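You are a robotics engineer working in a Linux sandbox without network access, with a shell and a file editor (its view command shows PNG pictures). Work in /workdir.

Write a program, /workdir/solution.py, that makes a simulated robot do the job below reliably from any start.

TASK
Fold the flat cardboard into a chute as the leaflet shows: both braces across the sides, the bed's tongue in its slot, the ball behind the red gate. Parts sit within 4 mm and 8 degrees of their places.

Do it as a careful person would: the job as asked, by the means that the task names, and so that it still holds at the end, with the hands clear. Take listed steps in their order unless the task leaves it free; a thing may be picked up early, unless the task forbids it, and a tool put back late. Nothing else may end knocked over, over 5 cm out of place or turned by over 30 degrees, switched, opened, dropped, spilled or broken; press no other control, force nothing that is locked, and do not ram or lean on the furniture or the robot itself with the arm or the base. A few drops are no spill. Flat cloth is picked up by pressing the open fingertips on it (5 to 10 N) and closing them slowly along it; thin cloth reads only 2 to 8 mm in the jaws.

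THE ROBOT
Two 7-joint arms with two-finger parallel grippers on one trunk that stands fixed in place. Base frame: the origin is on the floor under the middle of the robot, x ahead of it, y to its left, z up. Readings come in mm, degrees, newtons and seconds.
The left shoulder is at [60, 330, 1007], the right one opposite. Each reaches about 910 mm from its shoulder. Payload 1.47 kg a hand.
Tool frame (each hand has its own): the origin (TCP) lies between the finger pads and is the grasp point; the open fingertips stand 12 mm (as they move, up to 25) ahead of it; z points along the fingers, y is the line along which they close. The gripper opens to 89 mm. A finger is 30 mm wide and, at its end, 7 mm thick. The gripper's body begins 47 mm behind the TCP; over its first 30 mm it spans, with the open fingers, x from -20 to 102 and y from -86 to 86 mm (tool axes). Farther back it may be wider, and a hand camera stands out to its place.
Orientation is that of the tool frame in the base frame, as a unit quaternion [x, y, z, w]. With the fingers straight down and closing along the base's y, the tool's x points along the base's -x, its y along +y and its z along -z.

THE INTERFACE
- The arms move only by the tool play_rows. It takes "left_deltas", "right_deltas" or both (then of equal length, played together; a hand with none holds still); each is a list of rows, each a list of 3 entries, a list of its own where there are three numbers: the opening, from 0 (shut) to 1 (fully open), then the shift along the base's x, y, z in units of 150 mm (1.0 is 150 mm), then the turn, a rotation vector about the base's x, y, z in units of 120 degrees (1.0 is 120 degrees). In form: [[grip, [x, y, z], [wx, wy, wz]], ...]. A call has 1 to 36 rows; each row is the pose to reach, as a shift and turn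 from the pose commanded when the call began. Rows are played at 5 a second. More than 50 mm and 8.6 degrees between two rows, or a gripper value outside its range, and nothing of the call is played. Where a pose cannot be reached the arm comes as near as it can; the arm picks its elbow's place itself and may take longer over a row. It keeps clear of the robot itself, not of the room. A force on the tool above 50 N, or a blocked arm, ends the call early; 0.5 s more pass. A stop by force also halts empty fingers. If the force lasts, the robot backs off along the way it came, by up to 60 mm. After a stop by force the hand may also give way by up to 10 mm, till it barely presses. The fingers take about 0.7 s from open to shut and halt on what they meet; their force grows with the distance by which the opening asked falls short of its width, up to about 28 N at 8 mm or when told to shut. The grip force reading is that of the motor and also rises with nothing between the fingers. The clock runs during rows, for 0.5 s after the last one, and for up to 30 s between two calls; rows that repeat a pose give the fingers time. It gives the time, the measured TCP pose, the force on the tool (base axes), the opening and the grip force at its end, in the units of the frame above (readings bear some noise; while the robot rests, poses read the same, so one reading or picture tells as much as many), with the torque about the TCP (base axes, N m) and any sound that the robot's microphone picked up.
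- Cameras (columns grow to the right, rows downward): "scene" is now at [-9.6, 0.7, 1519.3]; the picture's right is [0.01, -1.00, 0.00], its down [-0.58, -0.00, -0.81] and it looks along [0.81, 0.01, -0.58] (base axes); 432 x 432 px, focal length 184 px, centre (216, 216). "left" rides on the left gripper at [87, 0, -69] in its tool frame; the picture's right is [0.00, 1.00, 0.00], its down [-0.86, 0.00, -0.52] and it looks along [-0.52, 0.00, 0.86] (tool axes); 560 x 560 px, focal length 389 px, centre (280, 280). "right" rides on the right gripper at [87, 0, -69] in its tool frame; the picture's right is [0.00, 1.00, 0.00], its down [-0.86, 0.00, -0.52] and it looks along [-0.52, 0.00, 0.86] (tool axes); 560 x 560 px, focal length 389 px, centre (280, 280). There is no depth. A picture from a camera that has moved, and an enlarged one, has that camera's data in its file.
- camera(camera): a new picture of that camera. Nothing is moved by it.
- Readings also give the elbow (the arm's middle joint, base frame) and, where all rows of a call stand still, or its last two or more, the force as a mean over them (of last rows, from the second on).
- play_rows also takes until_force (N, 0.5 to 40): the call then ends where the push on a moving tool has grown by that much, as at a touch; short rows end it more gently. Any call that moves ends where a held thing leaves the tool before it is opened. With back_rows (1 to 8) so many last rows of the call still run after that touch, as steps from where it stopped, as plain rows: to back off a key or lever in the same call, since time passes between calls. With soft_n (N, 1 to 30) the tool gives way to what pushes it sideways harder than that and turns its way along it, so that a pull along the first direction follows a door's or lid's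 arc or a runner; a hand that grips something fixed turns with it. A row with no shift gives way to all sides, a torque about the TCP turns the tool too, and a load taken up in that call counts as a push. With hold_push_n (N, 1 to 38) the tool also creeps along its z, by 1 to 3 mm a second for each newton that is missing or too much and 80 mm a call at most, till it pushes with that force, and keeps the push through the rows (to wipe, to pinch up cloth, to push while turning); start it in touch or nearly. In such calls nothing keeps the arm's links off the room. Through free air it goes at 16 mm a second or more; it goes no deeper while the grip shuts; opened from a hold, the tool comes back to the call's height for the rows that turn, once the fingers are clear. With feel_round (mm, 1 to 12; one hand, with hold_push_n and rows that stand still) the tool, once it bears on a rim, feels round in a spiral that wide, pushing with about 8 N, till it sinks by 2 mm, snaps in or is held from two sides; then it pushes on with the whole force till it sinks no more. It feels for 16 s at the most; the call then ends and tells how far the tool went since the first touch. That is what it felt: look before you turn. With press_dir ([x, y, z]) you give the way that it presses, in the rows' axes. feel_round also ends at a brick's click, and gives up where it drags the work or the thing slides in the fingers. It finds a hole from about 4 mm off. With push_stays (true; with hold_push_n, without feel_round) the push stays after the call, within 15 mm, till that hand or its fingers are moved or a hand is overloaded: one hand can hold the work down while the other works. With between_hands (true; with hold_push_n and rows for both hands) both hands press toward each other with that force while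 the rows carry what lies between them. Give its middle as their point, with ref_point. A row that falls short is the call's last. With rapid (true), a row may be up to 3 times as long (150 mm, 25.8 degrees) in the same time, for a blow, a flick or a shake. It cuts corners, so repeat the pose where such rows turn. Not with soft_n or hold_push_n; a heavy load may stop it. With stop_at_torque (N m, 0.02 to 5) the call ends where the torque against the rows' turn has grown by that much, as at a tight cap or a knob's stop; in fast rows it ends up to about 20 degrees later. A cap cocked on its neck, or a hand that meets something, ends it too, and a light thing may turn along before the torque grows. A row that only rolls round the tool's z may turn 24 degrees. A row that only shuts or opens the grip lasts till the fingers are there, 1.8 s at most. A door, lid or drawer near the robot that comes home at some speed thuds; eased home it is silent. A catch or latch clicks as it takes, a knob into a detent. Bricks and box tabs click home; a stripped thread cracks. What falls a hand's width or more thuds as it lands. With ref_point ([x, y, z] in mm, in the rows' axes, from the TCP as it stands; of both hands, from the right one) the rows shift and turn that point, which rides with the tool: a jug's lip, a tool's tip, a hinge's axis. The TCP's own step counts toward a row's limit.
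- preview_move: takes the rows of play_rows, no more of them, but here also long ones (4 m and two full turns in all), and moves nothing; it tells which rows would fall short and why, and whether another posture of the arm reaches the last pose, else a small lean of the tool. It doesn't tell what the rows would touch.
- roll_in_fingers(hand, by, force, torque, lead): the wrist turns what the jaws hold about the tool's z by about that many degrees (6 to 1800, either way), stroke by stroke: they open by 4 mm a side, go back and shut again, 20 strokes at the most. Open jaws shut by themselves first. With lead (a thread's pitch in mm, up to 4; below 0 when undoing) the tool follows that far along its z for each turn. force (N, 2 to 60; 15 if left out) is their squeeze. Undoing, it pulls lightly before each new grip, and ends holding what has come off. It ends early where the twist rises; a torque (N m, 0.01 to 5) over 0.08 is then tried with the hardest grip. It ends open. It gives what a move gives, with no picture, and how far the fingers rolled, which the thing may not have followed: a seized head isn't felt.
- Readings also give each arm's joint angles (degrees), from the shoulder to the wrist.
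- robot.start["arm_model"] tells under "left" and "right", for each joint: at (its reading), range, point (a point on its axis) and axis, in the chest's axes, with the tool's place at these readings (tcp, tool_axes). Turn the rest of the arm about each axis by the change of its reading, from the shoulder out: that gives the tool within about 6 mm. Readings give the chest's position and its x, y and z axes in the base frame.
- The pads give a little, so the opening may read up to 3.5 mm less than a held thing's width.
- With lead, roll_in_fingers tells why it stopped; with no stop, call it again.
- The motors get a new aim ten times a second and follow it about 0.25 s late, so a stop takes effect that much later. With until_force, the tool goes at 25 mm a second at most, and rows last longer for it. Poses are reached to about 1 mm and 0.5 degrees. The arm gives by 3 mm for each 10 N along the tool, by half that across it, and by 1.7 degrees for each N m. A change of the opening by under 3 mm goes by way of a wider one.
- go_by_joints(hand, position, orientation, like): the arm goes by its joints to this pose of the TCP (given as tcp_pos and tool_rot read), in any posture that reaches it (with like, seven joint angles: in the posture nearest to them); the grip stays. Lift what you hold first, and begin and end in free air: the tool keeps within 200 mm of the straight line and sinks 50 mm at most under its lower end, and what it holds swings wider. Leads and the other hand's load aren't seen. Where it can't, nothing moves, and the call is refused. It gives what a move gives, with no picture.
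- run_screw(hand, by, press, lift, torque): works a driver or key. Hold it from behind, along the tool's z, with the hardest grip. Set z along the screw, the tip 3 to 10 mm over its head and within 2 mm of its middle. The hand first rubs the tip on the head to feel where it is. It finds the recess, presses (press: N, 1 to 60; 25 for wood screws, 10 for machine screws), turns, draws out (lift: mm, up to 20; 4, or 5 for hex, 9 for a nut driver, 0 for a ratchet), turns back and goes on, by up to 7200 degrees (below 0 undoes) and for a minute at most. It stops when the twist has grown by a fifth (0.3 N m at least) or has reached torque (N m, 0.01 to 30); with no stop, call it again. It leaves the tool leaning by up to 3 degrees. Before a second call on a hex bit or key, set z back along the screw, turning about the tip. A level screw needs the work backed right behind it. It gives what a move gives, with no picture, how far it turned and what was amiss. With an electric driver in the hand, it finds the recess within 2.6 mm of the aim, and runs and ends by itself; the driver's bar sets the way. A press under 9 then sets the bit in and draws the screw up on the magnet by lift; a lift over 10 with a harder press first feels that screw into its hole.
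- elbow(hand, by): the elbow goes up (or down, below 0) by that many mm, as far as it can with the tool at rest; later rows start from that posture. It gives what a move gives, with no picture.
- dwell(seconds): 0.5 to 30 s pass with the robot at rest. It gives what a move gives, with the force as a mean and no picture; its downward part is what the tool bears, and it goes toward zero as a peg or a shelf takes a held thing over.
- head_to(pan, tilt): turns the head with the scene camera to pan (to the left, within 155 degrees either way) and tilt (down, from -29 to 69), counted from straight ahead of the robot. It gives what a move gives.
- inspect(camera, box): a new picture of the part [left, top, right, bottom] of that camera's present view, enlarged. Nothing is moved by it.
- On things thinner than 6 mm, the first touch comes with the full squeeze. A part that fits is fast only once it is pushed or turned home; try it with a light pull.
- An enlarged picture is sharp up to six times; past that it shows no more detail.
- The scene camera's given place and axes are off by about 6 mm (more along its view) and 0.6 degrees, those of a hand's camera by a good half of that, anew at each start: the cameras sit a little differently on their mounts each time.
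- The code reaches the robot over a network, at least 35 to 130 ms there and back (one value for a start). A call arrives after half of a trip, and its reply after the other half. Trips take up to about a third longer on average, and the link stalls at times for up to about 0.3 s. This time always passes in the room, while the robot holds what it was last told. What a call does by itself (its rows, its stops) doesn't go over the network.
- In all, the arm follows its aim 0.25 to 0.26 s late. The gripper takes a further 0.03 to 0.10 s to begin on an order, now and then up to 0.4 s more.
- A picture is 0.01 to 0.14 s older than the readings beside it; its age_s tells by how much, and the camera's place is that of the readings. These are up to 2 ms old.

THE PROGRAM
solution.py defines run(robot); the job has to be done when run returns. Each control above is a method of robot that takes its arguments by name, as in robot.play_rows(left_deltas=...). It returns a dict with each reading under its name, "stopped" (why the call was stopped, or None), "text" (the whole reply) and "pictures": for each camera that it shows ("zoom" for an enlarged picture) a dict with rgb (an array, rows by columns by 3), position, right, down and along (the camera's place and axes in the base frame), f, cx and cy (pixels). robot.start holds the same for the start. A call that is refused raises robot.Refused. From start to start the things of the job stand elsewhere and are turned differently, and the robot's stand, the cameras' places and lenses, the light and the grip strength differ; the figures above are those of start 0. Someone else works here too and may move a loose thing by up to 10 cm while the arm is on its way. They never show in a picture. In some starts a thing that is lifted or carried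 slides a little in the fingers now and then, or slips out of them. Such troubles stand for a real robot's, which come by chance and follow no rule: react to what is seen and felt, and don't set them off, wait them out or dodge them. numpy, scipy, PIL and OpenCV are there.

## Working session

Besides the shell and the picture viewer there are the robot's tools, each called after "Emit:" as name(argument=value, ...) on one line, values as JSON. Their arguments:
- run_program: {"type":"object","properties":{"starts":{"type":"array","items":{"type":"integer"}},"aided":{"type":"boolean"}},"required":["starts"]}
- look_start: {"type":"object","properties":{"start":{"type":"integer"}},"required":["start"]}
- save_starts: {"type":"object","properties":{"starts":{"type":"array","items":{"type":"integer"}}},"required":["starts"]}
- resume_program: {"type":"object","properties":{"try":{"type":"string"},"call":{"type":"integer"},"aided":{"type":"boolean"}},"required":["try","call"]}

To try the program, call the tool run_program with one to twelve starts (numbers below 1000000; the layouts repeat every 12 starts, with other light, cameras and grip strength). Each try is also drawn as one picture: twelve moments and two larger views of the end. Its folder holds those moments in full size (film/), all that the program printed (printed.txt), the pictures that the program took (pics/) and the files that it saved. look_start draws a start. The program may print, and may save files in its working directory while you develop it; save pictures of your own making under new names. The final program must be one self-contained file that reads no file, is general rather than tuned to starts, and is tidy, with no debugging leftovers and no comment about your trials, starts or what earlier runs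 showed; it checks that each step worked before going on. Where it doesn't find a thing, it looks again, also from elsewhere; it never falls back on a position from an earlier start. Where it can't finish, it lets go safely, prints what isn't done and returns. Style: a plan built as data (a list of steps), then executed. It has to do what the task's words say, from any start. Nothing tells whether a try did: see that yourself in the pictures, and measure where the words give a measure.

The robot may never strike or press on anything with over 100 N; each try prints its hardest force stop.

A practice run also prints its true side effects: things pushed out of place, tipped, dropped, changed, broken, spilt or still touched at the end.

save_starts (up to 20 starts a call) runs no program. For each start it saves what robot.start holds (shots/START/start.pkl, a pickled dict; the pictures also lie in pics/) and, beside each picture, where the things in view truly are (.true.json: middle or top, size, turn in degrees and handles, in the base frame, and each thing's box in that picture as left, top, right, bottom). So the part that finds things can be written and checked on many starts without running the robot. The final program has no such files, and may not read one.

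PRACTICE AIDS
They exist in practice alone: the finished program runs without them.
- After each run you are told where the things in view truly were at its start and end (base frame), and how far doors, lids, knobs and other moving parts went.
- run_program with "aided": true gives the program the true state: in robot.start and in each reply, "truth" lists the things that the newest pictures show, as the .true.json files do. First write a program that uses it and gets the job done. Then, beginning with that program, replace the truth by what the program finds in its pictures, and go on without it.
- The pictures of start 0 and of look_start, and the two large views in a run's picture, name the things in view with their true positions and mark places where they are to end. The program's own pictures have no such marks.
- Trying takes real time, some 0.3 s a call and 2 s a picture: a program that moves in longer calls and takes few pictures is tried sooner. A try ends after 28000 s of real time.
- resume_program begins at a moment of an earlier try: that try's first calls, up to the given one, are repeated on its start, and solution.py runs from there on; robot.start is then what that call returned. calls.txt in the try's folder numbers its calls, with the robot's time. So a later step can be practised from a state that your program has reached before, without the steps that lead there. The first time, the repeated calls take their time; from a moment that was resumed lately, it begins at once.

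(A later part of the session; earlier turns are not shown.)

```bash
cd /workdir && sed -n 600,1180p solution.py
```

```text
            tries.append(least_squares(misses, seed, bounds=(low, high), max_nfev=40))
        best = min(tries, key=lambda found: found.cost)
        return best.x if np.linalg.norm(best.fun[:-2]) < 1.5 else None

    def reaches(self, position, axes):
        return self.posture(position, axes) is not None

    def travel(self, position, axes, like=None):
        """Goes through free air to the pose: by the joints, or else in a straight line."""
        like = self.posture(position, axes) if like is None else like
        if like is None:
            raise Setback(f"the {self.name} hand can't reach {position.round()}")
        try:
            reply = self.link.call("go_by_joints", hand=self.name, position=position.tolist(),
                                   orientation=Rotation.from_matrix(axes).as_quat().tolist(),
                                   like=list(map(float, like)))
        except Setback:
            self.move(position, axes)
            return
        self.position, self.axes = position, axes
        if reply["stopped"]:
            self.adopt_readings()
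            raise Setback(reply["stopped"])

    def play(self, poses, **options):
        """Plays (position, axes, opening) poses as rows. True if a touch that was asked for ended them."""
        for first in range(0, len(poses), 36):
            batch = poses[first:first + 36]
            rows = [[float(np.clip(opening / OPEN, 0, 1)), ((position - self.position) / 150).tolist(),
                     (rotation_vector(axes @ self.axes.T) / 120).tolist()] for position, axes, opening in batch]
            reply = self.link.call("play_rows", **{self.name + "_deltas": rows}, **options)
            self.position, self.axes, self.opening = batch[-1]
            self.heard_click |= "heard: click" in reply["text"]
            yielding = self.pressing or "hold_push_n" in options
            self.pressing = "hold_push_n" in options
            short = "out of reach" in reply["text"] or not yielding and math.dist(self.measured, self.position) > 15
            if reply["stopped"] or short or yielding:
                self.adopt_readings()
            if "as much as was asked" in (reply["stopped"] or ""):
                return True
            if reply["stopped"]:
                raise Setback(reply["stopped"])
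            if short:
                raise Shortfall(f"the {self.name} hand fell short")
        return False

    def move(self, position=None, axes=None, opening=None, step=40, rest=0, **options):
        """Goes straight to the pose in rows of at most step mm, then stands still for rest rows."""
        shift = np.zeros(3) if position is None else position - self.position
        swing = np.zeros(3) if axes is None else rotation_vector(axes @ self.axes.T)
        change = 0 if opening is None else opening - self.opening
        count = max(1, math.ceil(np.linalg.norm(shift) / step), math.ceil(np.linalg.norm(swing) / min(8, step / 5 + 1)))
        poses = [(self.position + shift * share, turn_by(swing * share) @ self.axes, self.opening + change * share)
                 for share in np.arange(1, count + 1) / count]
        carrying = self.squeezes and change <= 0
        try:
            return self.play(poses + poses[-1:] * rest, **options)
        except Setback as setback:
            # A hand that only pushes or steadies a thing may lose touch with it, which does no harm.
            if "held thing left" not in str(setback) or carrying and f"({self.name} hand)" in str(setback):
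                raise
            return self.move(*poses[-1], step, rest, **options)

    def shift(self, offset, **options):
        return self.move(self.position + offset, **options)

    def touch(self, position, force, step=4):
        """Goes slowly toward the position. True if it met something on the way."""
        return self.move(position, step=step, until_force=force)

    def grip(self, opening):
        self.move(opening=opening, rest=3)

    def pinch(self, tips, axes, width, opening):
        """Sets the fingertips down at tips to both sides of something flat, and closes them along the surface."""
        down = axes[:, 2]
        self.move(tips - down * (finger_reach(opening) + 8), axes, opening, step=25, rest=1)
        self.touch(tips - down * (finger_reach(opening) - 5), 3)
        self.shift(down * (finger_reach(opening) - finger_reach(width + 1) + 0.3), opening=width + 4, rest=1)
        self.grip(width - 4)
        if self.width < width - 3.5:
            self.grip(opening)
            raise Setback(f"the {self.name} hand's pinch missed")

    def above(self, position, axes, height):
        """The place at that height over the position, or farther inward where the arm's reach calls for it."""
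        goal = vec(*position[:2], height)
        return goal if self.reaches(goal, axes) else goal + (self.shoulder - goal) * (0.1, 0.1, 0)

    def approach(self, position, axes):
        """Goes to a low pose from above, since a move by the joints swings wide."""
        self.travel(self.above(position, axes, max(CLEAR_HEIGHT, position[2])), axes)
        self.move(position, step=25)

    def rise(self, height=CLEAR_HEIGHT):
        """Goes straight up; if a joint comes to its end well above the table, it goes on in another posture."""
        if self.position[2] < height:
            goal = self.above(self.position, self.axes, height), self.axes
            try:
                self.move(*goal, step=12)
            except Shortfall:
                if self.position[2] < TABLE + 100:
                    raise
                self.travel(*goal)


# ------------------------------------------------------------------------ keeping things in sight

# Spots on the table to look down on when a thing is searched for, the nearest first.
SURVEY = [vec(x, y, TABLE) for x, y in ((640, 200), (640, -100), (640, 450), (800, 100), (620, -300))]
BALL_HEIGHT = TABLE + BALL_RADIUS + 5    # between lying on the table and on the board


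class Scene:
    """What is known of the things on the table, kept up to date with the left hand's camera."""

    def __init__(self, link, arm):
        self.link, self.arm = link, arm
        self.mount = np.zeros(7)
        self.card = self.board = self.ball = None
        self.standing = list(PLATES)
        self.fitted = []
        self.latched = False
        self.first_views = []

    def snap(self):
        self.link.wait(0.5)
        return View(self.link.call("camera", camera="left")["pictures"]["left"], self.mount)

    def view(self, point, distance, facing, lean):
        """A picture of the point, leaning the hand further where the arm's reach calls for it."""
        for more in (0, 12, 24, 36):
            axes = hand_axes(facing, lean + more)
            position = point - axes @ (CAMERA_PLACE + distance * (CAMERA_AHEAD - 0.2 * CAMERA_DOWN))
            like = self.arm.posture(position, axes)
            if like is not None:
                self.arm.travel(position, axes, like)
                return self.snap()
        raise Setback(f"there is no view of {point.round()}")

    def view_from_robot(self, point, distance, swing=0, lean=31):
        return self.view(point, distance, self.arm.bearing(point) + swing, lean)

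    def chute_solids(self, values):
        card = Card(*values)
        return card.solids() + [(plate.shape, card.seat(plate)) for plate in self.fitted]

    def board_solids(self, without=None):
        """The holders and the plates that stand in them."""
        if self.board is None:
            return []
        return self.board.holders() + [(p.shape, self.board.stand(p)) for p in self.standing if p is not without]

    def search_table(self, thing, model, guesses, spread, colour, near=None):
        """Finds a large thing anywhere on the table; guesses hold its values after x and y."""
        spots = SURVEY if near is None else sorted(SURVEY, key=lambda spot: np.linalg.norm(spot - near))
        for spot in spots:
            view = self.view_from_robot(spot, 480)
            for point, _ in view.blobs(view.classes == colour, TABLE, 8000)[:2]:
                starts = []
                for guess in guesses:
                    start = vec(*point[:2], *guess)
                    for middle, _ in view.blobs(view.silhouette(model(start)), TABLE, 0)[:1]:
                        start[:2] += (point - middle)[:2]
                    starts.append(start)
                found = fit(model, starts, spread, [view], LOOKS[colour])
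                if found.good:
                    return found.values, view
        raise Setback(f"the {thing} is not to be found")

    def find_flat_card(self):
        """Finds the card, and from several views of it, how the camera sits on its mount."""
        def flat(values):
            return Card(*values[:3], 0, 0, 0, 0).solids()

        def flat_through_mount(values):
            for view in views:
                view.remount(values[3:])
            return flat(values)

        yaws = [(yaw,) for yaw in range(-150, -29, 30)]
        place, first = self.search_table("cardboard", flat, yaws, (20, 20, 12), BROWN)
        middle = Card(*place, 0, 0, 0, 0).frame.at(-30, 0, 0)
        views = [first] + [self.view(middle, 320, facing, lean) for facing, lean in ((-60, 10), (0, 25), (90, 0))]
        found = refine(flat_through_mount, (*place, *self.mount), (20, 20, 5, 4, 4, 4, 0.5, 0.5, 0.5, 0.2),
                       views, LOOKS[BROWN], reaches=(12, 8, 4, 3, 3))
        if not found.good:
            raise Setback("the views of the cardboard don't agree")
        flat_through_mount(found.values)
        self.card, self.mount, self.first_views = Card(*found.values[:3], 0, 0, 0, 0), found.values[3:], views

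    def is_table(self, points):
        """Whether the first views showed the table, or the card on it, at all these points."""
        return np.any([np.isin(view.colour_at(points), (GREEN, BROWN)) for view in self.first_views], axis=0).all()

    def find_board(self):
        """Updates the board's place, and gives a view of it that shows the plates' faces."""
        def model(values):
            return Board(*values).solids()

        for lost in (self.board is None, True):
            if lost:
                near = self.card.frame.at(300, 0, 0)
                place, _ = self.search_table("parts board", model, [(-30,), (0,), (30,)], (20, 20, 12), BLUE, near)
                self.board = Board(*place)
            view = self.view(self.board.frame.origin, 320, self.board.yaw - 65, 52)
            found = fit(model, [self.board], (15, 15, 6), [view], LOOKS[BLUE])
            if found.good:
                self.board = Board(*found.values)
                return view
        raise Setback("the parts board can't be made out")

    def board_rise(self, held, likely):
        """How far the board is off the table, seen from where the hand is."""
        def model(values):
            lying = Board(*values[:3]).solids()
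            return [(shape, Frame(frame.origin + UP * values[3], frame.axes)) for shape, frame in lying]

        found = fit(model, [(*self.board, 0), (*self.board, likely)], (3, 3, 1, 4), [self.snap()], LOOKS[BLUE], held)
        return found.values[3] if found.good else 0

    def fit_card(self, views, guesses, spread, known=()):
        found = fit(self.chute_solids, guesses, spread, views, LOOKS[BROWN], self.board_solids() + list(known))
        return Card(*found.values) if found.good else None

    def observe_card(self, expected=None, strip=False, known=()):
        """Measures the card, which is as it was last seen or else as expected; searches if it is neither."""
        guesses = [self.card] + ([expected] if expected else [])
        sides, strip_folds = 3 if self.fitted else 10, 0.5 if self.latched else 9
        spread = (10, 10, 4, sides, sides, strip_folds, strip_folds)
        for searched in (False, True):
            frame, facing = guesses[-1].frame, guesses[-1].yaw + 90
            raised = 180 if max(guess.strip_end[1] for guess in guesses) > 200 else 0
            views = [self.view(frame.at(-40, 0, 20), 340 + raised, facing + 70, 0),
                     self.view(frame.at(-250, 0, 60), 460 + raised / 3, facing, 20) if strip else
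                     self.view(frame.at(-50, 0, 20), 340 + raised, facing, 15)]
            card = self.fit_card(views, guesses, spread, known)
            if card:
                self.card = card
                return card
            if not searched:
                shapes = [(guess.yaw + swing, *guess[3:]) for guess in guesses for swing in (-25, 0, 25)]
                wide = 2 * vec(*spread)
                values, _ = self.search_table("cardboard", self.chute_solids, shapes, wide, BROWN, frame.origin)
                guesses = [Card(*values)]
        raise Setback("the cardboard's folds can't be made out")

    def confirm_card(self, known=(), tolerance=12):
        """Checks from where the hand is that the card lies where it did, and corrects its place."""
        found = self.fit_card([self.snap()], [self.card], (tolerance / 3, tolerance / 3, 1, 1, 1, 1, 1), known)
        if not found or math.dist(found[:2], self.card[:2]) > tolerance:
            raise Setback("the cardboard has moved")
        self.card = self.card._replace(x=found.x, y=found.y, yaw=found.yaw)
        return self.card

    def surroundings(self, plate):
        return self.chute_solids(self.card) + self.board_solids(without=plate)

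    def obstacles(self, part):
        """Points on all that stands around a plate or the ball."""
        points = [frame.placed(shape.skin) for shape, frame in self.surroundings(part) + self.board.solids()]
        if self.ball is not None and part is not BALL:
            points += [Frame(self.ball, spanned(rz(a)[:, 0], UP)).placed(BALL.points) for a in range(0, 180, 20)]
        return np.vstack(points)

    def confirm_plate(self, plate, frame, views):
        """Checks from where the hand is that the plate stands where it did, and corrects its frame."""
        found = fit_plate(plate, [frame], (2, 2, 0.5, 1, 1, 1), views + [self.snap()], self.surroundings(plate), False)
        if not found:
            raise Setback(f"the {plate.name} has moved")
        return found

    def standing_plate(self, plate, slits_too):
        """The frame of a plate that is in its holder or its slits, or else None, and the views of it."""
        views = [self.find_board()]
        known, seat = self.surroundings(plate), self.card.seat(plate)
        frame = fit_plate(plate, [self.board.stand(plate)], (8, 3, 2, 2, 3, 2), views, known)
        if not frame:
            ball = fit_ball(views[0], BALL_HEIGHT)
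            self.ball = self.ball if ball is None else ball
        if not frame and slits_too:
            middle = seat.at(0, (plate.drop + plate.height) / 2, 0)
            views = [self.view(middle, 310, self.card.yaw + swing, -5) for swing in (15, 165)]
            guesses = [Frame(seat.at(along, rise, 0), seat.axes)
< truncated lines 285-296 >
...         patches = [point for point, size in view.blobs(unexplained, BOARD_TOP, area / 8) if size < 1.6 * area]
            for point in sorted(patches, key=lambda patch: math.dist(patch, last_seen))[:3]:
                frame = self.is_on_table(point, view) and self.fallen_plate(plate, point, view, known)
                if frame:
                    return frame
        raise Setback(f"the {plate.name} is not to be found")

    @staticmethod
    def is_on_table(point, view):
        ring = [point + rz(a) @ vec(radius, 0, 0) for a in range(0, 360, 15) for radius in (45, 65)]
        return np.mean(np.isin(view.colour_at(ring), (GREEN, BLUE))) > 0.35 and np.linalg.norm(point[:2]) < 1000

    def fallen_plate(self, plate, point, view, known):
        """The frame of a plate that lies, leans or stands where the view shows the point, or None."""
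        views = [self.view_from_robot(point, 350, swing, lean) for swing, lean in ((-50, 55), (-40, 5), (15, 35))]
        flat = [rz(a) for a in range(0, 360, 45)]
        standing = [spanned(rz(a)[:, 0], UP) @ rz(roll) for a in range(0, 180, 45) for roll in range(0, 360, 90)]
        guesses = []
        for axes in flat + standing:
            height = np.ptp(plate.shape.corners @ axes[2, :2])
            guesses.append(plate.about(view.point_at_height(view.project(point), TABLE + 5 + height / 2), axes))
        frame = fit_plate(plate, guesses, (10, 10, 7, 14, 14, 20), views, known, least_count=60)
        if not frame or any(seen.spill([(plate.shape, frame)], LOOKS[BROWN], known) > 0.3 for seen in views):
            return None
        for level in (TABLE + 1.5, BOARD_TOP + 1.5):
            if np.all(abs(frame.placed(plate.shape.corners)[:, 2] - level - 1.5) < 5):
                return plate.about(vec(*plate.middle(frame)[:2], level), rz(heading(frame.axes[:, 1]) - 90))
        return frame

    def find_ball(self):
        ball = fit_ball(self.find_board(), BALL_HEIGHT)
        for spot in sorted(SURVEY, key=lambda s: np.linalg.norm(s - self.board.frame.origin)):
            if ball is None:
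                ball = fit_ball(self.view_from_robot(spot, 480), BALL_HEIGHT)
        if ball is None:
            raise Setback("the ball is not to be found")
        return ball


# ----------------------------------------------------------------------------------- the job

# The hands' stations: place, axes, and for the right one a posture that keeps its elbow in from the wall.
LEFT_PARKED = vec(480, 380, 1100), hand_axes(0, 15)
RIGHT_TUCKED = vec(450, -200, 1080), hand_axes(150), (15, -12, 0, 112, 0, 80, -132)
RIGHT_PARKED = vec(335, -290, 1080), hand_axes(150), (-10, -38, 16, 132, 9, 86, -146)
RIGHT_READY = vec(500, -20, 980), hand_axes(90, 45), (23, 10, 0, 115, 57, 51, -104)

CREASE_X, CREASE_Y = 610, 240   # the card is creased at most so far ahead and to the left
WORK_X, WORK_GAP = 550, 138     # it is built up so far ahead, and with this gap to the board on its right
BALL_PLAY = 2.5                 # the ball may lie so far beside the middle of the bed
PRESS_DOWN = [0, 0, -1]


Grasp = namedtuple("Grasp", "tips axes width opening")


def grip_pose(plate, frame, lean, rise=0):
    """The left hand's pose that holds a plate in this frame by its faces, raised by so much along them."""
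    along, up, normal = frame.axes.T
    axes = np.column_stack([along, -normal, up]) @ hand_axes(0, lean)
    corner = frame.at(plate.grip[0], plate.grip[1] + 2 * HALF_FINGER * sin(lean) + rise, 0)
    return Frame(corner - axes @ vec(HALF_FINGER, 0, finger_reach(0)), axes)


def grip_clearance(points, pose, opening):
    return clearance(points, pose.at(0, 0, finger_reach(0)), pose.axes, 0, opening)


def edge_grasp(plate, frame, offset, tilt=0):
    """The pinch of a lying plate by its top and bottom edges, at this x on it; tilt is a share of its own."""
    along, up, _ = frame.axes.T
    level = -unit(np.cross(UP, along))
    axes = spanned(along, unit((1 - tilt) * level + tilt * up * np.sign(up @ level)))
    between = frame.placed(plate.shape.points[abs(plate.shape.points[:, 0] - offset) < HALF_FINGER - 2])
    base = Frame(frame.at(offset, 0, 0), axes)
    _, across, down = base.local(between).T
    width = np.ptp(across) + 3 * math.sqrt(abs(1 - frame.axes[2, 2] ** 2))
    return Grasp(base.at(0, (across.max() + across.min()) / 2, down.max() + 1.5), axes, width, width + PINCH_MARGIN)


def loose_grasps(plate, frame, obstacles):
    """Ways to pick up a fallen plate, by its edges or its faces, that keep clear of the obstacles; the best first."""
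    middle, normal = plate.middle(frame), frame.axes[:, 2]
    rated = []
    if abs(normal[2]) > cos(35):
        for offset, tilt in itertools.product(range(-36, 37, 6), (0, 0.6)):
            rated.append((edge_grasp(plate, frame, offset, tilt), abs(offset) / 20 + tilt))
    if abs(normal[2]) < cos(22):
        for swing, offset, depth in itertools.product((0, 25, -25, 50, -50), range(-40, 41, 10), (20, 12)):
            down = turn(normal, swing) @ unit(normal * normal[2] - UP)
            hand = Frame(middle, spanned(np.cross(normal, down), normal))
            rim = hand.local(frame.placed(plate.shape.points))
            reached = rim[abs(rim[:, 0] - offset) < 7, 2]
            if len(reached) and reached.min() < rim[:, 2].min() + 25:
                grasp = Grasp(hand.at(offset, 0, reached.min() + depth), hand.axes, 3, 14)
                rated.append((grasp, abs(offset) / 30 + abs(swing) / 50 - depth / 20))
    table = [(*(middle[:2] + step), TABLE) for step in itertools.product(range(-130, 131, 7), repeat=2)]
    obstacles = np.vstack([obstacles[np.linalg.norm(obstacles - middle, axis=1) < 200], table])
    rated += [(grasp._replace(axes=grasp.axes * (-1, -1, 1)), cost) for grasp, cost in rated]
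    rated = [(min(clearance(obstacles, *grasp), 3), cost, grasp) for grasp, cost in rated if grasp.axes[0, 0] > -0.3]
    return [grasp for room, cost, grasp in sorted(rated, key=lambda item: item[1] - item[0]) if room > 0]


def nudges(plate, frame, obstacles, goal, other_way):
    """Ways to slide a fallen plate into the open, as the shut fingers' place and their stroke; the best first."""
    rim, middle = frame.placed(plate.shape.points), plate.middle(frame)
    lowest, on_table = rim[:, 2].min(), rim[:, 2].max() < TABLE + 6
    in_the_way = cKDTree(obstacles[obstacles[:, 2] > lowest + 3, :2])
    rated = []
    for direction in range(0, 360, 30):
        way, axes = rz(direction)[:, 0], hand_axes(direction % 180 - 90)
        crowding = sum(np.mean(in_the_way.query((rim + way * far)[:, :2])[0] < 14) for far in (20, 40, 60))
        cost = crowding + math.dist(middle + way * 60, goal) / 500
        # It is pushed from behind, or drawn along under the fingertips, which only works on the smooth table.
        behind = min(rim[abs((rim - middle) @ axes[:, 0]) < HALF_FINGER], key=lambda point: point @ way)
        foot = rim[rim[:, 2] < lowest + 2].mean(0)
        for tips, drawn in ((behind - way * 13 - UP * 3, False), (foot + (middle - foot) * 0.4, True)):
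            fingers = Grasp(tips, axes, 0, 0)
            if min(clearance(obstacles, *fingers._replace(tips=tips + way * far)) for far in (0, 25, 50)) > 1:
                rated.append((cost + ((drawn == on_table) == other_way), (fingers, way * 65, drawn)))
    return [nudge for _, nudge in sorted(rated, key=lambda item: item[0])]


class Job:
    def __init__(self, robot):
        self.link = Link(robot)
        self.left, self.right = Arm(self.link, "left"), Arm(self.link, "right")
        self.scene = Scene(self.link, self.left)
        self.right_station = None
        self.right_grips = None     # "floor" or "sides" while the right hand steadies the card
        self.held = None            # the plate or ball in the left hand
        self.lean = 0               # of the left hand against the plate that it holds
        self.expected = None        # the card as the last action should have left it
        self.last_held_at = None    # where to look for a part that has left its holder
        self.caught = False         # whether something was felt where a plate is missing in its slits
        self.ball_offset = 0        # how far the ball was last seen beside the middle of the bed
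        self.found_at, self.vain_tries = np.zeros(3), 0
        self.crease_place = self.work_place = None

    # ---- the right hand steadies the card

    def park_right(self):
        self.release_card()
        if self.right_station is None:
            self.right.travel(*RIGHT_TUCKED)
        if self.right_station is not RIGHT_PARKED:
            self.right.travel(*RIGHT_PARKED)
            self.right_station = RIGHT_PARKED

    def bring_right(self):
        if self.right_station is not RIGHT_READY:
            self.right_station = RIGHT_READY
            self.right.travel(*RIGHT_READY)

    def hold_floor(self, u, v=0):
        """Presses the card's floor onto the table with the shut fingers."""
        card, right = self.scene.card, self.right
        axes = hand_axes(card.yaw + 180, 45)
        spot = card.frame.at(u, v, 0) - axes @ vec(2 - HALF_FINGER, 0, finger_reach(0))
        self.bring_right()
        right.move(spot + UP * 90, axes, opening=0)
        self.right_grips = "floor"
        right.move(spot + UP * 12, rest=1)
        if not right.touch(spot - UP * 6, 5):
            raise Setback("the right hand found nothing to hold down")
        right.move(rest=4, hold_push_n=28, press_dir=PRESS_DOWN, push_stays=True)

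    def at_low_end(self, u, z, opening=OPEN):
        """The right hand's pose with a finger to each side of the chute."""
        card = self.scene.card
        axes = hand_axes(card.yaw + 180, 45)
        return card.frame.at(u, 0, z) - axes @ vec(HALF_FINGER, 0, finger_reach(opening)), axes, opening

    def squeeze_sides(self, width):
        """Holds both sides upright from the chute's low end."""
        right = self.right
        self.bring_right()
        right.move(*self.at_low_end(150, 110))
        self.right_grips = "sides"
        right.move(*self.at_low_end(135, 28), rest=1)
        right.move(*self.at_low_end(101, 23), step=6)
        right.play([self.at_low_end(101, 23, w) for w in [*np.linspace(85, width, 8), width, width]])

    def release_card(self):
        right, grips = self.right, self.right_grips
        self.right_grips = None
        if grips == "floor":
            right.shift(UP * 34, step=7)
            right.settle()
            right.shift(self.scene.card.frame.axes @ vec(150, 0, 70))
        elif grips == "sides":
            right.move(*self.at_low_end(101, 23), rest=2)
            right.move(*self.at_low_end(140, 30), step=8)
            right.move(*self.at_low_end(195, 115))

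    # ---- finding the work

    def survey(self):
        scene = self.scene
        self.left.travel(*LEFT_PARKED)
        self.park_right()
        scene.find_flat_card()
        scene.find_board()
        y = max(scene.card.y, scene.board.left_edge + WORK_GAP + HALF_LENGTH)
        for x in range(WORK_X, CREASE_X, 5):
            if scene.is_table(vec(*[(x - HALF_FLOOR - 8, y + along, TABLE) for along in range(-130, 131, 26)])):
                break
        self.work_place = Card(x, y, -90, 0, 0, 0, 0)
        self.crease_place = self.work_place._replace(x=float(np.clip(scene.card.x, x, CREASE_X)), y=min(y, CREASE_Y))

    def has_surveyed(self):
        return self.work_place is not None

    def observe(self, strip=False):
        expected, self.expected = self.expected, None
        return self.scene.observe_card(expected, strip, self.held_solids())

    def slide_card(self):
        """Slides the flat card under the fingertips to where both hands reach it well."""
        left, card, goal = self.left, self.scene.card, self.crease_place

        def pose(place, z):
            return place.frame.at(-85, 0, z + finger_reach(55)), hand_axes(place.yaw + 90)

        left.travel(*pose(card, 150))
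        card = self.scene.confirm_card()
        left.move(*pose(card, 12), opening=55, rest=1)
        left.touch(pose(card, -5)[0], 3)
        left.move(rest=2, hold_push_n=8, press_dir=PRESS_DOWN)
        self.expected = Card(*goal[:3], *card[3:])
        position, axes = pose(goal, 0)
        left.move(vec(*position[:2], left.position[2]), axes, step=8, hold_push_n=8, press_dir=PRESS_DOWN)
        left.shift(UP * 30, step=6)
        left.shift(UP * 100)

    def card_is_placed(self):
        card = self.observe()
        return math.dist(card[:2], self.crease_place[:2]) < 20 and abs(card.yaw - self.crease_place.yaw) < 9

    # ---- folding the sides

    def crease_wall(self):
        """Pinches the long strip by its edges and bends it up, so that the back wall stays off the table."""
        left, card = self.left, self.scene.card
        left.travel(card.frame.at(-350, 0, 190), hand_axes(card.yaw + 180))
        self.hold_floor(75)
        card = self.scene.confirm_card()
        axes = hand_axes(card.yaw + 180, card.wall)
        hinge = card.frame.at(-HALF_LENGTH, 0, 1.5)
        left.pinch(card.frame.at(-HALF_LENGTH - 220 * cos(card.wall), 0, 220 * sin(card.wall)), axes, STRIP_WIDTH, 71)
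        bends = [turn(card.frame.axes[:, 1], a) for a in np.linspace(0, 75 - card.wall, 20)[1:]]
        self.expected = card._replace(wall=23)
        left.play([(hinge + bend @ (left.position - hinge), bend @ axes, left.opening) for bend in bends])
        self.link.wait(8)
        left.grip(75)
        left.shift(UP * 60)
        left.move(card.frame.at(-200, 0, 300), axes)
        self.release_card()

    def wall_is_creased(self):
        return self.observe(strip=True).wall > 15

    def rock(self, frame, side, angle):
        """Tips the held card over one side's fold, which creases it against the table."""
        left = self.left
        hinge, start = frame.at(0, side * HALF_FLOOR, 1.5), (left.position, left.axes, left.opening)
        poses = []
        for a in np.linspace(0, angle, angle // 6 + 2)[1:]:
            tip = turn(frame.axes[:, 0], -side * a)
            poses.append((hinge + tip @ (left.position - hinge) + UP * min(3, a / 10), tip @ left.axes, left.opening))
        left.play(poses + poses[-1:] * 10 + poses[-2::-1] + [start])

    def crease_sides(self):
        """Takes the card by its back wall, rocks it over each side's fold and draws it to the work place."""
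        left, card = self.left, self.scene.card

        def grasp(height):
            axes = hand_axes(card.yaw, -card.wall)
            spot = card.frame.at(-HALF_LENGTH - 58 * cos(card.wall), 0, 1.5 + 58 * sin(card.wall))
            return spot - axes[:, 2] * height, axes

        self.park_right()
        # With the camera toward the floor and the elbow out, the wrist stays bent and short of its ends as it rocks.
        left.travel(*grasp(130), like=left.posture(*grasp(130), swivel=50))
        card = self.scene.confirm_card()
        left.move(*grasp(9), opening=75, step=20, rest=1)
```

```bash
cd /workdir && sed -n 1180,1733p solution.py
```

```text
        left.move(*grasp(9), opening=75, step=20, rest=1)
        left.grip(30)
        if not 44 < left.width < 56:
            raise Setback("the fingers missed the back wall")
        self.expected = card._replace(near=max(card.near, 19))
        if card.near < 13:
            self.rock(card.frame, NEAR, 50)
        goal = self.work_place.frame
        swing = goal.axes @ card.frame.axes.T
        self.expected = Card(*self.work_place[:3], self.expected.near, max(card.far, 17), card.wall, card.bed)
        left.move(goal.origin + swing @ (left.position - card.frame.origin) + UP, swing @ left.axes, step=12)
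        left.shift(-UP)
        if card.far < 13:
            self.rock(goal, FAR, 43)
        left.grip(75)
        left.shift(left.axes[:, 2] * -100)

    def sides_are_creased(self):
        card = self.observe()
        return min(card.near, card.far) >= 13 and math.dist(card[:2], self.work_place[:2]) < 25

    def fold_side(self, side):
        """Pushes a side up by its edge and well past upright, since it springs back."""
        left = self.left
        self.hold_floor(80, -side * 12)
        card = self.scene.confirm_card()
        u, first = -30, card.side(side)
        radius = side_height(u - 6)
        axes = hand_axes(card.yaw + 90 - side * 10)

        def place(out, z):
            return card.frame.at(u, side * (HALF_FLOOR + HALF_FINGER + out), z + finger_reach(0))

        def height(angle):
            return 3 + 0.85 * radius * (sin(angle) - sin(min(first, 18)))

        left.move(place(radius * cos(first) + 8, 170), axes, opening=0)
        left.move(place(radius * cos(first) + 8, min(height(first), 58)))
        self.expected = card._replace(**{"near" if side == NEAR else "far": 68})
        if first < 58:
            left.move(place(radius * cos(first) + 1, height(first)))
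            left.play([(place(radius * cos(a) - 1 - 5 * (a - first) / (60 - first), height(a)), axes, 0)
                       for a in np.linspace(first, 60, 19)[1:]])
        left.move(place(0, 58), step=8)
        left.touch(place(-45, 58), 2.5, step=8)
        self.link.wait(20)
        left.move(place(35, 70), step=15)
        left.move(place(50, 180), step=20)
        self.release_card()

    def side_is_folded(self, side):
        return self.observe().side(side) > 61

    # ---- taking up a brace or the gate

    def held_solids(self):
        if self.held not in PLATES:
            return []
        seat = self.scene.card.seat(self.held)
        return [(self.held.shape, seat.carried(grip_pose(self.held, seat, self.lean), self.left.pose))]

    def hand_is_empty(self):
        return self.left.width < (2 * BALL_RADIUS - 6 if self.held is BALL else 1.5)

    def check_hold(self):
        if self.hand_is_empty():
            raise Setback("the left hand is empty")

    def least_lean(self, plate, frame):
        """The left hand's least lean that lets it reach the plate and lift it."""
        return next((lean for lean in range(plate.lean, 50, 2)
                     if all(self.left.reaches(*grip_pose(plate, frame, lean, rise)) for rise in (110, 0))), 50)

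    def approach_faces(self, plate, frame):
        self.lean = self.least_lean(plate, frame)
        self.left.approach(*grip_pose(plate, frame, self.lean, plate.height - plate.grip[1] + 25))
        self.left.move(opening=26)

    def grip_faces(self, plate, frame):
        self.left.move(*grip_pose(plate, frame, self.lean), step=15, rest=1)
        self.left.grip(0)
        self.held = plate
        self.check_hold()

    def take_from_holder(self, plate, frame, views):
        left, scene = self.left, self.scene
        self.approach_faces(plate, frame)
        frame = scene.confirm_plate(plate, frame, views)
        # A plate that is held askew, or leaning away from the board's middle, jams in its holder.
        along, _, normal = frame.axes.T
        inward = np.sign(normal @ (scene.board.frame.origin - frame.origin))
        normal = unit(normal * (1, 1, 0) - UP * sin(0.5) * inward)
        along = unit(along - normal * (along @ normal))
        self.grip_faces(plate, plate.about(plate.middle(frame), spanned(along, np.cross(normal, along))))
        left.shift(UP * 16, step=4)
        left.shift(UP * 14)
        if scene.board_rise(self.held_solids(), 30) > 10:
            left.shift(UP * -30, step=4)
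            left.grip(26)
            raise Setback("the part sticks in its holder")

    def take_upright(self, plate, frame):
        self.approach_faces(plate, frame)
        self.hold_chute_against(plate.middle(frame))
        self.grip_faces(plate, frame)
        self.left.shift(frame.axes[:, 1] * 40, step=6)

    def hold_chute_against(self, point):
        """Holds the still unbraced chute down if a part at this point may be caught in it."""
        u, v, _ = self.scene.card.frame.local(point)
        if not self.scene.fitted and -HALF_LENGTH - 30 < u < 0 and abs(v) < 95:
            self.release_card()
            self.hold_floor(80)

    @property
    def clear_spot(self):
        """The free strip of table between the chute and the board."""
        card, board = self.scene.card, self.scene.board
        return vec(self.work_place.x + 10, (card.y - HALF_LENGTH + board.left_edge) / 2, TABLE)

    def carry_height(self, point):
        """The height at which a part passes over all that stands near the point."""
        return TABLE + (140 if point[1] > self.scene.card.y - HALF_LENGTH - 20 else 92)

    def arm_for(self, grasp):
        """An arm that reaches the grasp, or None."""
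        arms = (self.left, self.right) if grasp.tips[1] > self.clear_spot[1] - 60 else (self.right, self.left)
        return next((arm for arm in arms
                     if all(arm.reaches(grasp.tips - grasp.axes[:, 2] * back, grasp.axes) for back in (120, 20))), None)

    def bring_over(self, arm, grasp):
        if arm is self.right:
            self.left.travel(*LEFT_PARKED)
            self.bring_right()
        arm.approach(grasp.tips - grasp.axes[:, 2] * 120, grasp.axes)

    def set_down(self, arm, axes, overhang):
        """Lays what the hand holds on the clear spot; overhang is how far that may reach below the fingertips."""
        self.last_held_at = self.clear_spot
        arm.rise(self.carry_height(arm.position) + finger_reach(0) + overhang)
        if arm is self.left:
            self.park_right()
        arm.move(vec(*self.clear_spot[:2], arm.position[2]), axes, step=15)
        arm.move(self.clear_spot + UP * (45 + overhang), step=15)
        arm.touch(self.clear_spot + UP * 10, 2.5)
        self.held = None
        arm.grip(min(arm.width + 18, OPEN))
        arm.shift(axes[:, 2] * -90, step=15)
        arm.rise()
        self.park_right()

    def lay_out(self, arm, grasp, frame):
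        """Picks a fallen plate up and lays it flat on the clear spot, turning its top edge to the left."""
        self.bring_over(arm, grasp)
        if arm is self.left:
            self.hold_chute_against(grasp.tips)
        if grasp.width > 3:
            arm.pinch(*grasp)
            arm.shift(UP * 15, step=5)
            facing = heading(grasp.axes[:, 0])
            swing = np.clip(wrapped(90 - heading(frame.axes[:, 1])), max(-90, -120 - facing), min(90, 120 - facing))
            self.set_down(arm, rz(swing) @ grasp.axes, 0)
        else:
            arm.move(opening=grasp.opening)
            arm.touch(grasp.tips - grasp.axes[:, 2] * finger_reach(0), 4, step=8)
            arm.grip(0)
            arm.shift(grasp.axes[:, 2] * -15 + UP * 15, step=5)
            if arm.squeezes:
                self.set_down(arm, turn((1, 0, 0), -45 if arm is self.left else 45) @ hand_axes(0), 60)
            else:
                arm.rise()
                self.park_right()

    def fish_out(self, plate):
        """Grips blindly in the plane of the slits, where a plate hardly shows against the card, and lays it out."""
        card, obstacles = self.scene.card, self.scene.obstacles(plate)
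        seat = card.seat(plate)
        grasps = (Grasp(seat.at(0, rise, 0), hand_axes(card.yaw + 90), 3, 16) for rise in itertools.count(15, 3))
        self.caught = False
        self.lay_out(self.left, next(grasp for grasp in grasps if clearance(obstacles, *grasp) > 2), seat)

    def slide_out(self, arm, fingers, stroke, drawn):
        """Slides a plate that can't be gripped into the open."""
        self.bring_over(arm, fingers)
        place = fingers.tips + UP * finger_reach(0)
        arm.move(place + UP * 30, opening=0, step=20, rest=1)
        if drawn:
            arm.touch(place - UP * 12, 2.5)
            arm.shift(stroke, step=4, hold_push_n=4, press_dir=PRESS_DOWN)
        else:
            arm.shift(UP * (1 if arm.touch(place - UP * 2, 2.5) else 0))
            arm.touch(arm.position + stroke, 3)
        arm.shift(UP * 30, step=6)
        arm.rise()
        self.park_right()

    def hand_over(self, plate, frame, grasp):
        """The right hand pinches the flat plate by its edges and holds it out for the left."""
        left, right = self.left, self.right
        self.bring_over(right, grasp)
        right.pinch(*grasp)
        pinched = right.pose
        self.last_held_at = self.clear_spot
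        right.shift(UP * 80, step=8)
        axes = turn((1, 0, 0), 45) @ hand_axes(0)
        right.move(self.clear_spot + vec(plate.pinch, -20, 105), axes, step=15)
        frame = frame.carried(pinched, right.pose)
        self.approach_faces(plate, frame)
        self.grip_faces(plate, frame)
        right.grip(grasp.opening)
        right.shift(axes[:, 2] * -90, step=15)
        right.rise()
        self.park_right()
        left.move(*grip_pose(plate, Frame(self.clear_spot + UP * 80, spanned(vec(1, 0, 0), UP)), self.lean), step=15)

    def fetch(self, plate):
        """Gets the plate into the left hand, held by its faces."""
        scene = self.scene
        self.park_right()
        for _ in range(6):
            last_seen = scene.board.frame.origin if self.last_held_at is None else self.last_held_at
            near_slits = math.dist(last_seen[:2], scene.card.seat(plate).origin[:2]) < 100
            frame, views = scene.standing_plate(plate, near_slits and self.vain_tries % 2 == 0)
            if not frame and self.caught:
                self.fish_out(plate)
                continue
            frame = frame or scene.search_plate(plate, last_seen)
            unmoved = self.last_held_at is not None and math.dist(self.found_at, frame.origin) < 8
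            self.vain_tries = self.vain_tries + 1 if unmoved else 0
            self.found_at = self.last_held_at = frame.origin
            self.caught = False
            obstacles = scene.obstacles(plate)
            if frame.axes[2, 1] > cos(40):
                frame = frame if frame.axes[0, 0] > 0 else Frame(frame.origin, frame.axes * (-1, 1, -1))
                if math.dist(frame.origin, scene.board.stand(plate).origin) < 25 and frame.axes[2, 1] > cos(12):
                    return self.take_from_holder(plate, frame, views)
                if grip_clearance(obstacles, grip_pose(plate, frame, self.least_lean(plate, frame)), 26) > 0:
                    return self.take_upright(plate, frame)
            if abs(frame.axes[2, 2]) > cos(1) and self.vain_tries < 2:
                grasp = edge_grasp(plate, frame, plate.pinch)
                if (abs(heading(grasp.axes[:, 0])) < 125 and clearance(obstacles, *grasp) > 2 and
                        all(self.right.reaches(grasp.tips + UP * rise, grasp.axes) for rise in (20, 120))):
                    return self.hand_over(plate, frame, grasp)
            self.get_into_the_open(plate, frame, obstacles)
        raise Setback(f"the {plate.name} can't be taken up")

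    def get_into_the_open(self, plate, frame, obstacles):
        """Carries or slides a fallen plate toward the clear spot, in another way after each vain try."""
        for grasp in loose_grasps(plate, frame, obstacles)[self.vain_tries:15] if self.vain_tries % 4 < 2 else []:
            if self.arm_for(grasp):
                return self.lay_out(self.arm_for(grasp), grasp, frame)
        ways = nudges(plate, frame, obstacles, self.clear_spot, other_way=self.vain_tries % 2 == 1)
        for fingers, stroke, drawn in ways[self.vain_tries // 2:] + ways:
            if self.arm_for(fingers):
                return self.slide_out(self.arm_for(fingers), fingers, stroke, drawn)
        raise Setback(f"the {plate.name} lies out of reach")

    # ---- fitting a brace or the gate

    def over_slits(self, plate, rise, along=0, across=0):
        seat = self.scene.card.seat(plate)
        return grip_pose(plate, Frame(seat.at(along, 0, across), seat.axes), self.lean, rise)

    def fit_in(self, plate):
        """Fetches a plate and slides it down into the sides' slits."""
        left, scene = self.left, self.scene
        if self.held is not plate:
            self.fetch(plate)
            foot = self.held_solids()[0][1].origin
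            left.shift(UP * max(self.carry_height(foot) - foot[2], 0), step=20)
            self.release_card()
        # It goes round the chute and waits beside it, so as not to fall into it.
        left.move(*self.over_slits(plate, plate.drop + 20, along=135), step=25)
        self.check_hold()
        if not scene.fitted:
            scene.confirm_card(self.held_solids())
            self.squeeze_sides(58)
            scene.card = scene.card._replace(near=90, far=90)
        left.move(*self.over_slits(plate, plate.drop + 45), step=20)
        scene.confirm_card(self.held_solids())
        if not self.feel_into_slits(plate):
            self.hold_chute_against(left.position)
            self.put_down()
            raise Setback(f"the {plate.name} doesn't go into its slits as it is held")
        self.held, self.last_held_at = None, left.position
        left.grip(16)
        left.shift(left.axes[:, 2] * -50, step=15)
        left.shift(UP * 130)
        self.park_right()

    def feel_into_slits(self, plate):
        """Lowers the plate as far as the hand has room, trying to each side where it stops short. True if it is in."""
        left, obstacles = self.left, self.scene.obstacles(plate)
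        roomy = (rise for rise in range(40) if grip_clearance(obstacles, self.over_slits(plate, rise), 16) > 2)
        lowest = next(roomy, 40)
        alongs, acrosses = [0, 2.5, -2.5, 5, -5], [0, 1, -1, 2, -2, 3.5, -3.5, 5, -5]
        rise = plate.drop + 12
        while alongs and acrosses:
            self.check_hold()
            left.move(*self.over_slits(plate, rise, alongs[0], acrosses[0]), rest=2)
            goal = self.over_slits(plate, lowest, alongs[0], acrosses[0]).origin
            left.touch(goal - (left.measured - left.position) * (1, 1, 0), 8, step=5)
            stop = left.position[2] - goal[2] + lowest
            if stop < max(lowest + 4.5, plate.notch - 8):
                return True
            rise = stop + 10
            left.shift(UP * 10, step=5)
            # High up, it stands on the sides' rim beside the slits; low down, with a tab on a slit's end.
            (acrosses if stop > plate.notch + 8 else alongs).pop(0)
        return False

    def is_home(self, plate):
        """Presses the plate home, and feels whether its top edge is where it should be."""
        left, scene = self.left, self.scene
        if self.held is plate:
            self.observe()
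            return False
        scene.fitted.append(plate)
        try:
            card = self.observe()
        finally:
            scene.fitted.remove(plate)
        top = card.seat(plate).at(0, plate.height + finger_reach(0), 0)
        above = card.frame.at(plate.slit, 0, 240)
        # The fingers stand crosswise, so that they miss a plate that hangs on one side only.
        left.travel(above, hand_axes(card.yaw + 180))
        left.move(opening=0)
        left.move(top + UP * (plate.drop + 15), rest=1)
        felt = left.touch(top - UP * 8, 7)
        home = -3 < left.measured[2] - top[2] < 1.3 and min(card.near, card.far) > 83
        self.caught = felt and not home
        left.move(above)
        if home:
            scene.fitted.append(plate)
            scene.standing.remove(plate)
            self.last_held_at = None
        return home

    # ---- the bed

    def lay_bed(self):
        """Pushes the strip up by its end and over, so that it folds into the back wall and the bed."""
        left = self.left
        if self.scene.card.wall + self.scene.card.bed > 160:
            return self.reseat_tongue()
        self.hold_floor(75)
        card = self.observe(strip=True)

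        def pose(u, z):
            """Far out, the fingers slant away from the robot, which lends the arm reach."""
            slant = turn(card.frame.axes[:, 0], np.interp(u, (-400, -200), (24, 0)))
            return card.frame.at(u - HALF_FINGER, 0, z + finger_reach(0)), slant @ hand_axes(card.yaw + 180)

        def sweep(centre, angles, radii, drop=0):
            u, z = centre
            left.play([(*pose(u - r * cos(a), z + r * sin(a) - drop), 6) for a, r in zip(angles, radii)])

        end = card.strip_end
        first, length = heading(end), np.linalg.norm(end)
        self.expected = card._replace(wall=71, bed=60)
        left.travel(*pose(-HALF_LENGTH - end[0] - 15, end[1] + 70))
        left.move(*pose(-HALF_LENGTH - end[0] - 15, end[1] - 25), opening=6)
        if first < 112:
            # Till the strip is past upright, its end stays on the fingers' smooth flanks, below their knuckles.
            angles = np.linspace(first, 112, 36)
            sweep((-HALF_LENGTH, 0), angles, length - np.interp(angles, (24, 60, 95, 112), (1, 3, 5, 25)), drop=25)
        wall_top = (-100, 81)
        sweep(wall_top, np.linspace(112, 140, 16), np.linspace(200, 150, 16))
        self.release_card()
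        sweep(wall_top, np.linspace(140, 190, 20), [150] * 20)
        left.touch(left.position - UP * 40, 3)
        self.scene.card = card._replace(wall=112, bed=85)
        self.scene.confirm_card(tolerance=25)
        self.latch_tongue(-1, [25] + [4] * 7, 11)

    def latch_tongue(self, way, strokes, beyond):
        """Draws the bed along under the fingers till its tongue clicks into the slot, and a little beyond."""
        left, along = self.left, self.scene.card.frame.axes[:, 0]

        def draw(distance, force):
            left.shift(along * way * distance, step=2.5, hold_push_n=force, press_dir=PRESS_DOWN)

        self.squeeze_sides(56)
        left.heard_click = False
        for stroke in strokes:
            if not left.heard_click:
                draw(stroke, 4)
        draw(beyond, 5)
        self.scene.card = self.scene.card._replace(wall=90, bed=109)
        left.shift(UP * 30, step=5)
        left.shift(UP * 150)
        self.park_right()

    def tongue_looks_home(self):
        card = self.scene.card
        return -3.3 < card.wall - 90 < 5 and card.wall + card.bed > BED_SLOPE - 7

    def bed_is_latched(self):
        if self.expected:
            self.observe()    # from high up, in case the strip has sprung back
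        self.observe()
        self.scene.latched |= self.tongue_looks_home()
        return self.tongue_looks_home()

    def reseat_tongue(self):
        """Presses the bed down and latches it again, should its tongue have come out."""
        left, card = self.left, self.scene.card
        if not self.tongue_looks_home():
            left.travel(card.frame.at(40, 0, 220), hand_axes(card.yaw + 180))
            left.move(card.frame.at(40, 0, 90), opening=6)
            left.touch(card.frame.at(40, 0, 40), 3)
            self.latch_tongue(1 if card.wall < 90 else -1, [3] * 8, 5)

    # ---- the ball

    def fetch_ball(self):
        left = self.left
        self.park_right()
        ball, obstacles = self.scene.find_ball(), self.scene.obstacles(BALL)
        ways = [hand_axes(left.bearing(ball) + swing, lean)
                for swing in (0, 30, -30, 60, -60, 90) for lean in (25, 35, 45, 0)]
        ways.sort(key=lambda way: -min(clearance(obstacles, ball + way[:, 2] * 14, way, 40, 72), 3))
        reached = (way for way in ways if all(left.reaches(ball - way[:, 2] * back, way) for back in (110, 0)))
        axes = next(reached, ways[0])
        left.approach(ball - axes[:, 2] * 110, axes)
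        left.move(opening=72)
        ball = fit_ball(self.scene.snap(), ball[2])
        if ball is None:
            raise Setback("the ball has moved")
        left.move(ball - axes[:, 2] * 60)
        left.move(ball - axes[:, 2] * 9, step=15, rest=1)
        left.grip(30)
        self.held = BALL
        self.check_hold()
        left.shift(axes[:, 2] * -20 + UP * 100, step=20)

    def place_ball(self):
        """Sets the ball down lightly on the bed behind the gate; a push would unlatch the tongue."""
        left, card = self.left, self.scene.card
        if self.held is not BALL:
            self.fetch_ball()
        self.check_hold()
        left.move(card.frame.at(-96, 0, 220), hand_axes(card.yaw + 90), step=25)
        frame = self.scene.confirm_card().frame
        self.check_hold()
        left.move(frame.at(-96, 0, 133), step=20, rest=1)
        left.touch(frame.at(-96, 0, 113), 2, step=1.5)
        self.held = None
        left.grip(50)
        left.shift(UP * 60, step=10)
        left.shift(UP * 100)

    def ball_is_behind_gate(self):
        card = self.observe()
        view = self.scene.snap()
        ball = None if self.held is BALL else fit_ball(view, TABLE + BALL_SEAT_Z)
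        if ball is None:
            return False
        u, self.ball_offset, _ = card.frame.local(view.point_at_height(view.project(ball), TABLE + BALL_SEAT_Z))
        return -110 < u < GATE.slit and abs(self.ball_offset) < 15

    def centre_ball(self):
        """Rolls the ball to the middle of the bed under the shut fingertips, if it has strayed."""
        left, card = self.left, self.scene.card
        if abs(self.ball_offset) > BALL_PLAY:
            top = card.frame.at(BALL_SEAT_U, 1.5 * self.ball_offset, BALL_SEAT_Z + BALL_RADIUS + finger_reach(0))
            left.travel(top + UP * 100, hand_axes(card.yaw + 90))
            left.move(top + UP * 40, opening=0, rest=2)
            left.move(top + UP * 6, step=12, rest=1)
            left.touch(top - UP * 4, 2, step=1)
            left.shift(UP * -0.7)
            left.shift(card.frame.axes[:, 1] * -2.2 * self.ball_offset, step=1.5, rest=1)
            left.shift(UP * 12, step=2)
            left.shift(UP * 120)

    def ball_is_centred(self):
        return self.ball_is_behind_gate() and abs(self.ball_offset) < BALL_PLAY + 0.5

    # ---- after a setback

    def back_off(self):
        """Lets go of the card and takes both hands up; the left one keeps a part that it holds."""
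        left, right = self.left, self.right
        left.adopt_readings()
        if self.held is not None and (self.hand_is_empty() or not left.squeezes):
            self.held, self.last_held_at = None, left.position
        for arm in (left,) if self.right_grips else (left, right):
            arm.adopt_readings()
            if arm.squeezes and (arm is right or self.held is None):
                arm.touch(vec(*arm.position[:2], TABLE + 15), 2.5, step=8)
                arm.grip(min(arm.width + 20, OPEN))
            arm.rise()
        self.park_right()

    def put_down(self):
        """Lays what the left hand holds on the table beside the chute."""
        if self.held is BALL:
            self.set_down(self.left, self.left.axes, 0)
        elif self.held:
            self.set_down(self.left, turn((1, 0, 0), -45) @ hand_axes(0, self.lean), 40)


Step = namedtuple("Step", "name action check arguments", defaults=[()])

PLAN = [
    Step("find the cardboard and the parts", Job.survey, Job.has_surveyed),
    Step("slide the cardboard within reach", Job.slide_card, Job.card_is_placed),
    Step("crease the back wall's fold", Job.crease_wall, Job.wall_is_creased),
    Step("crease the sides' folds", Job.crease_sides, Job.sides_are_creased),
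    Step("fold up the near side", Job.fold_side, Job.side_is_folded, (NEAR,)),
    Step("fold up the far side", Job.fold_side, Job.side_is_folded, (FAR,)),
    Step("fit the tall brace", Job.fit_in, Job.is_home, (TALL_BRACE,)),
    Step("fit the low brace", Job.fit_in, Job.is_home, (LOW_BRACE,)),
    Step("fold the bed over and latch its tongue", Job.lay_bed, Job.bed_is_latched),
    Step("fit the red gate", Job.fit_in, Job.is_home, (GATE,)),
    Step("set the ball behind the gate", Job.place_ball, Job.ball_is_behind_gate),
    Step("see that the ball lies in the middle", Job.centre_ball, Job.ball_is_centred),
    Step("see that the tongue is still in its slot", Job.reseat_tongue, Job.bed_is_latched),
]
ATTEMPTS = 6


def carry_out(job, step):
    """Does a step till its check passes. False if it never does."""
    upset = False
    for _ in range(ATTEMPTS):
        try:
            if upset:
                job.back_off()
                if step.check(job, *step.arguments):
                    return True
            step.action(job, *step.arguments)
            if step.check(job, *step.arguments):
                return True
            upset = False
            print(f"{step.name}: the check failed")
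        except Setback as setback:
            upset = True
            print(f"{step.name}: {setback}")
    return False


def run(robot):
    job = Job(robot)
    for number, step in enumerate(PLAN):
        if not carry_out(job, step):
            for let_go in (job.back_off, job.put_down):
                try:
                    let_go()
                except Setback as setback:
                    print(f"letting go: {setback}")
            print("Not done: " + "; ".join(left_over.name for left_over in PLAN[number:]))
            return
    print("The chute is built and the ball is behind its gate.")
```

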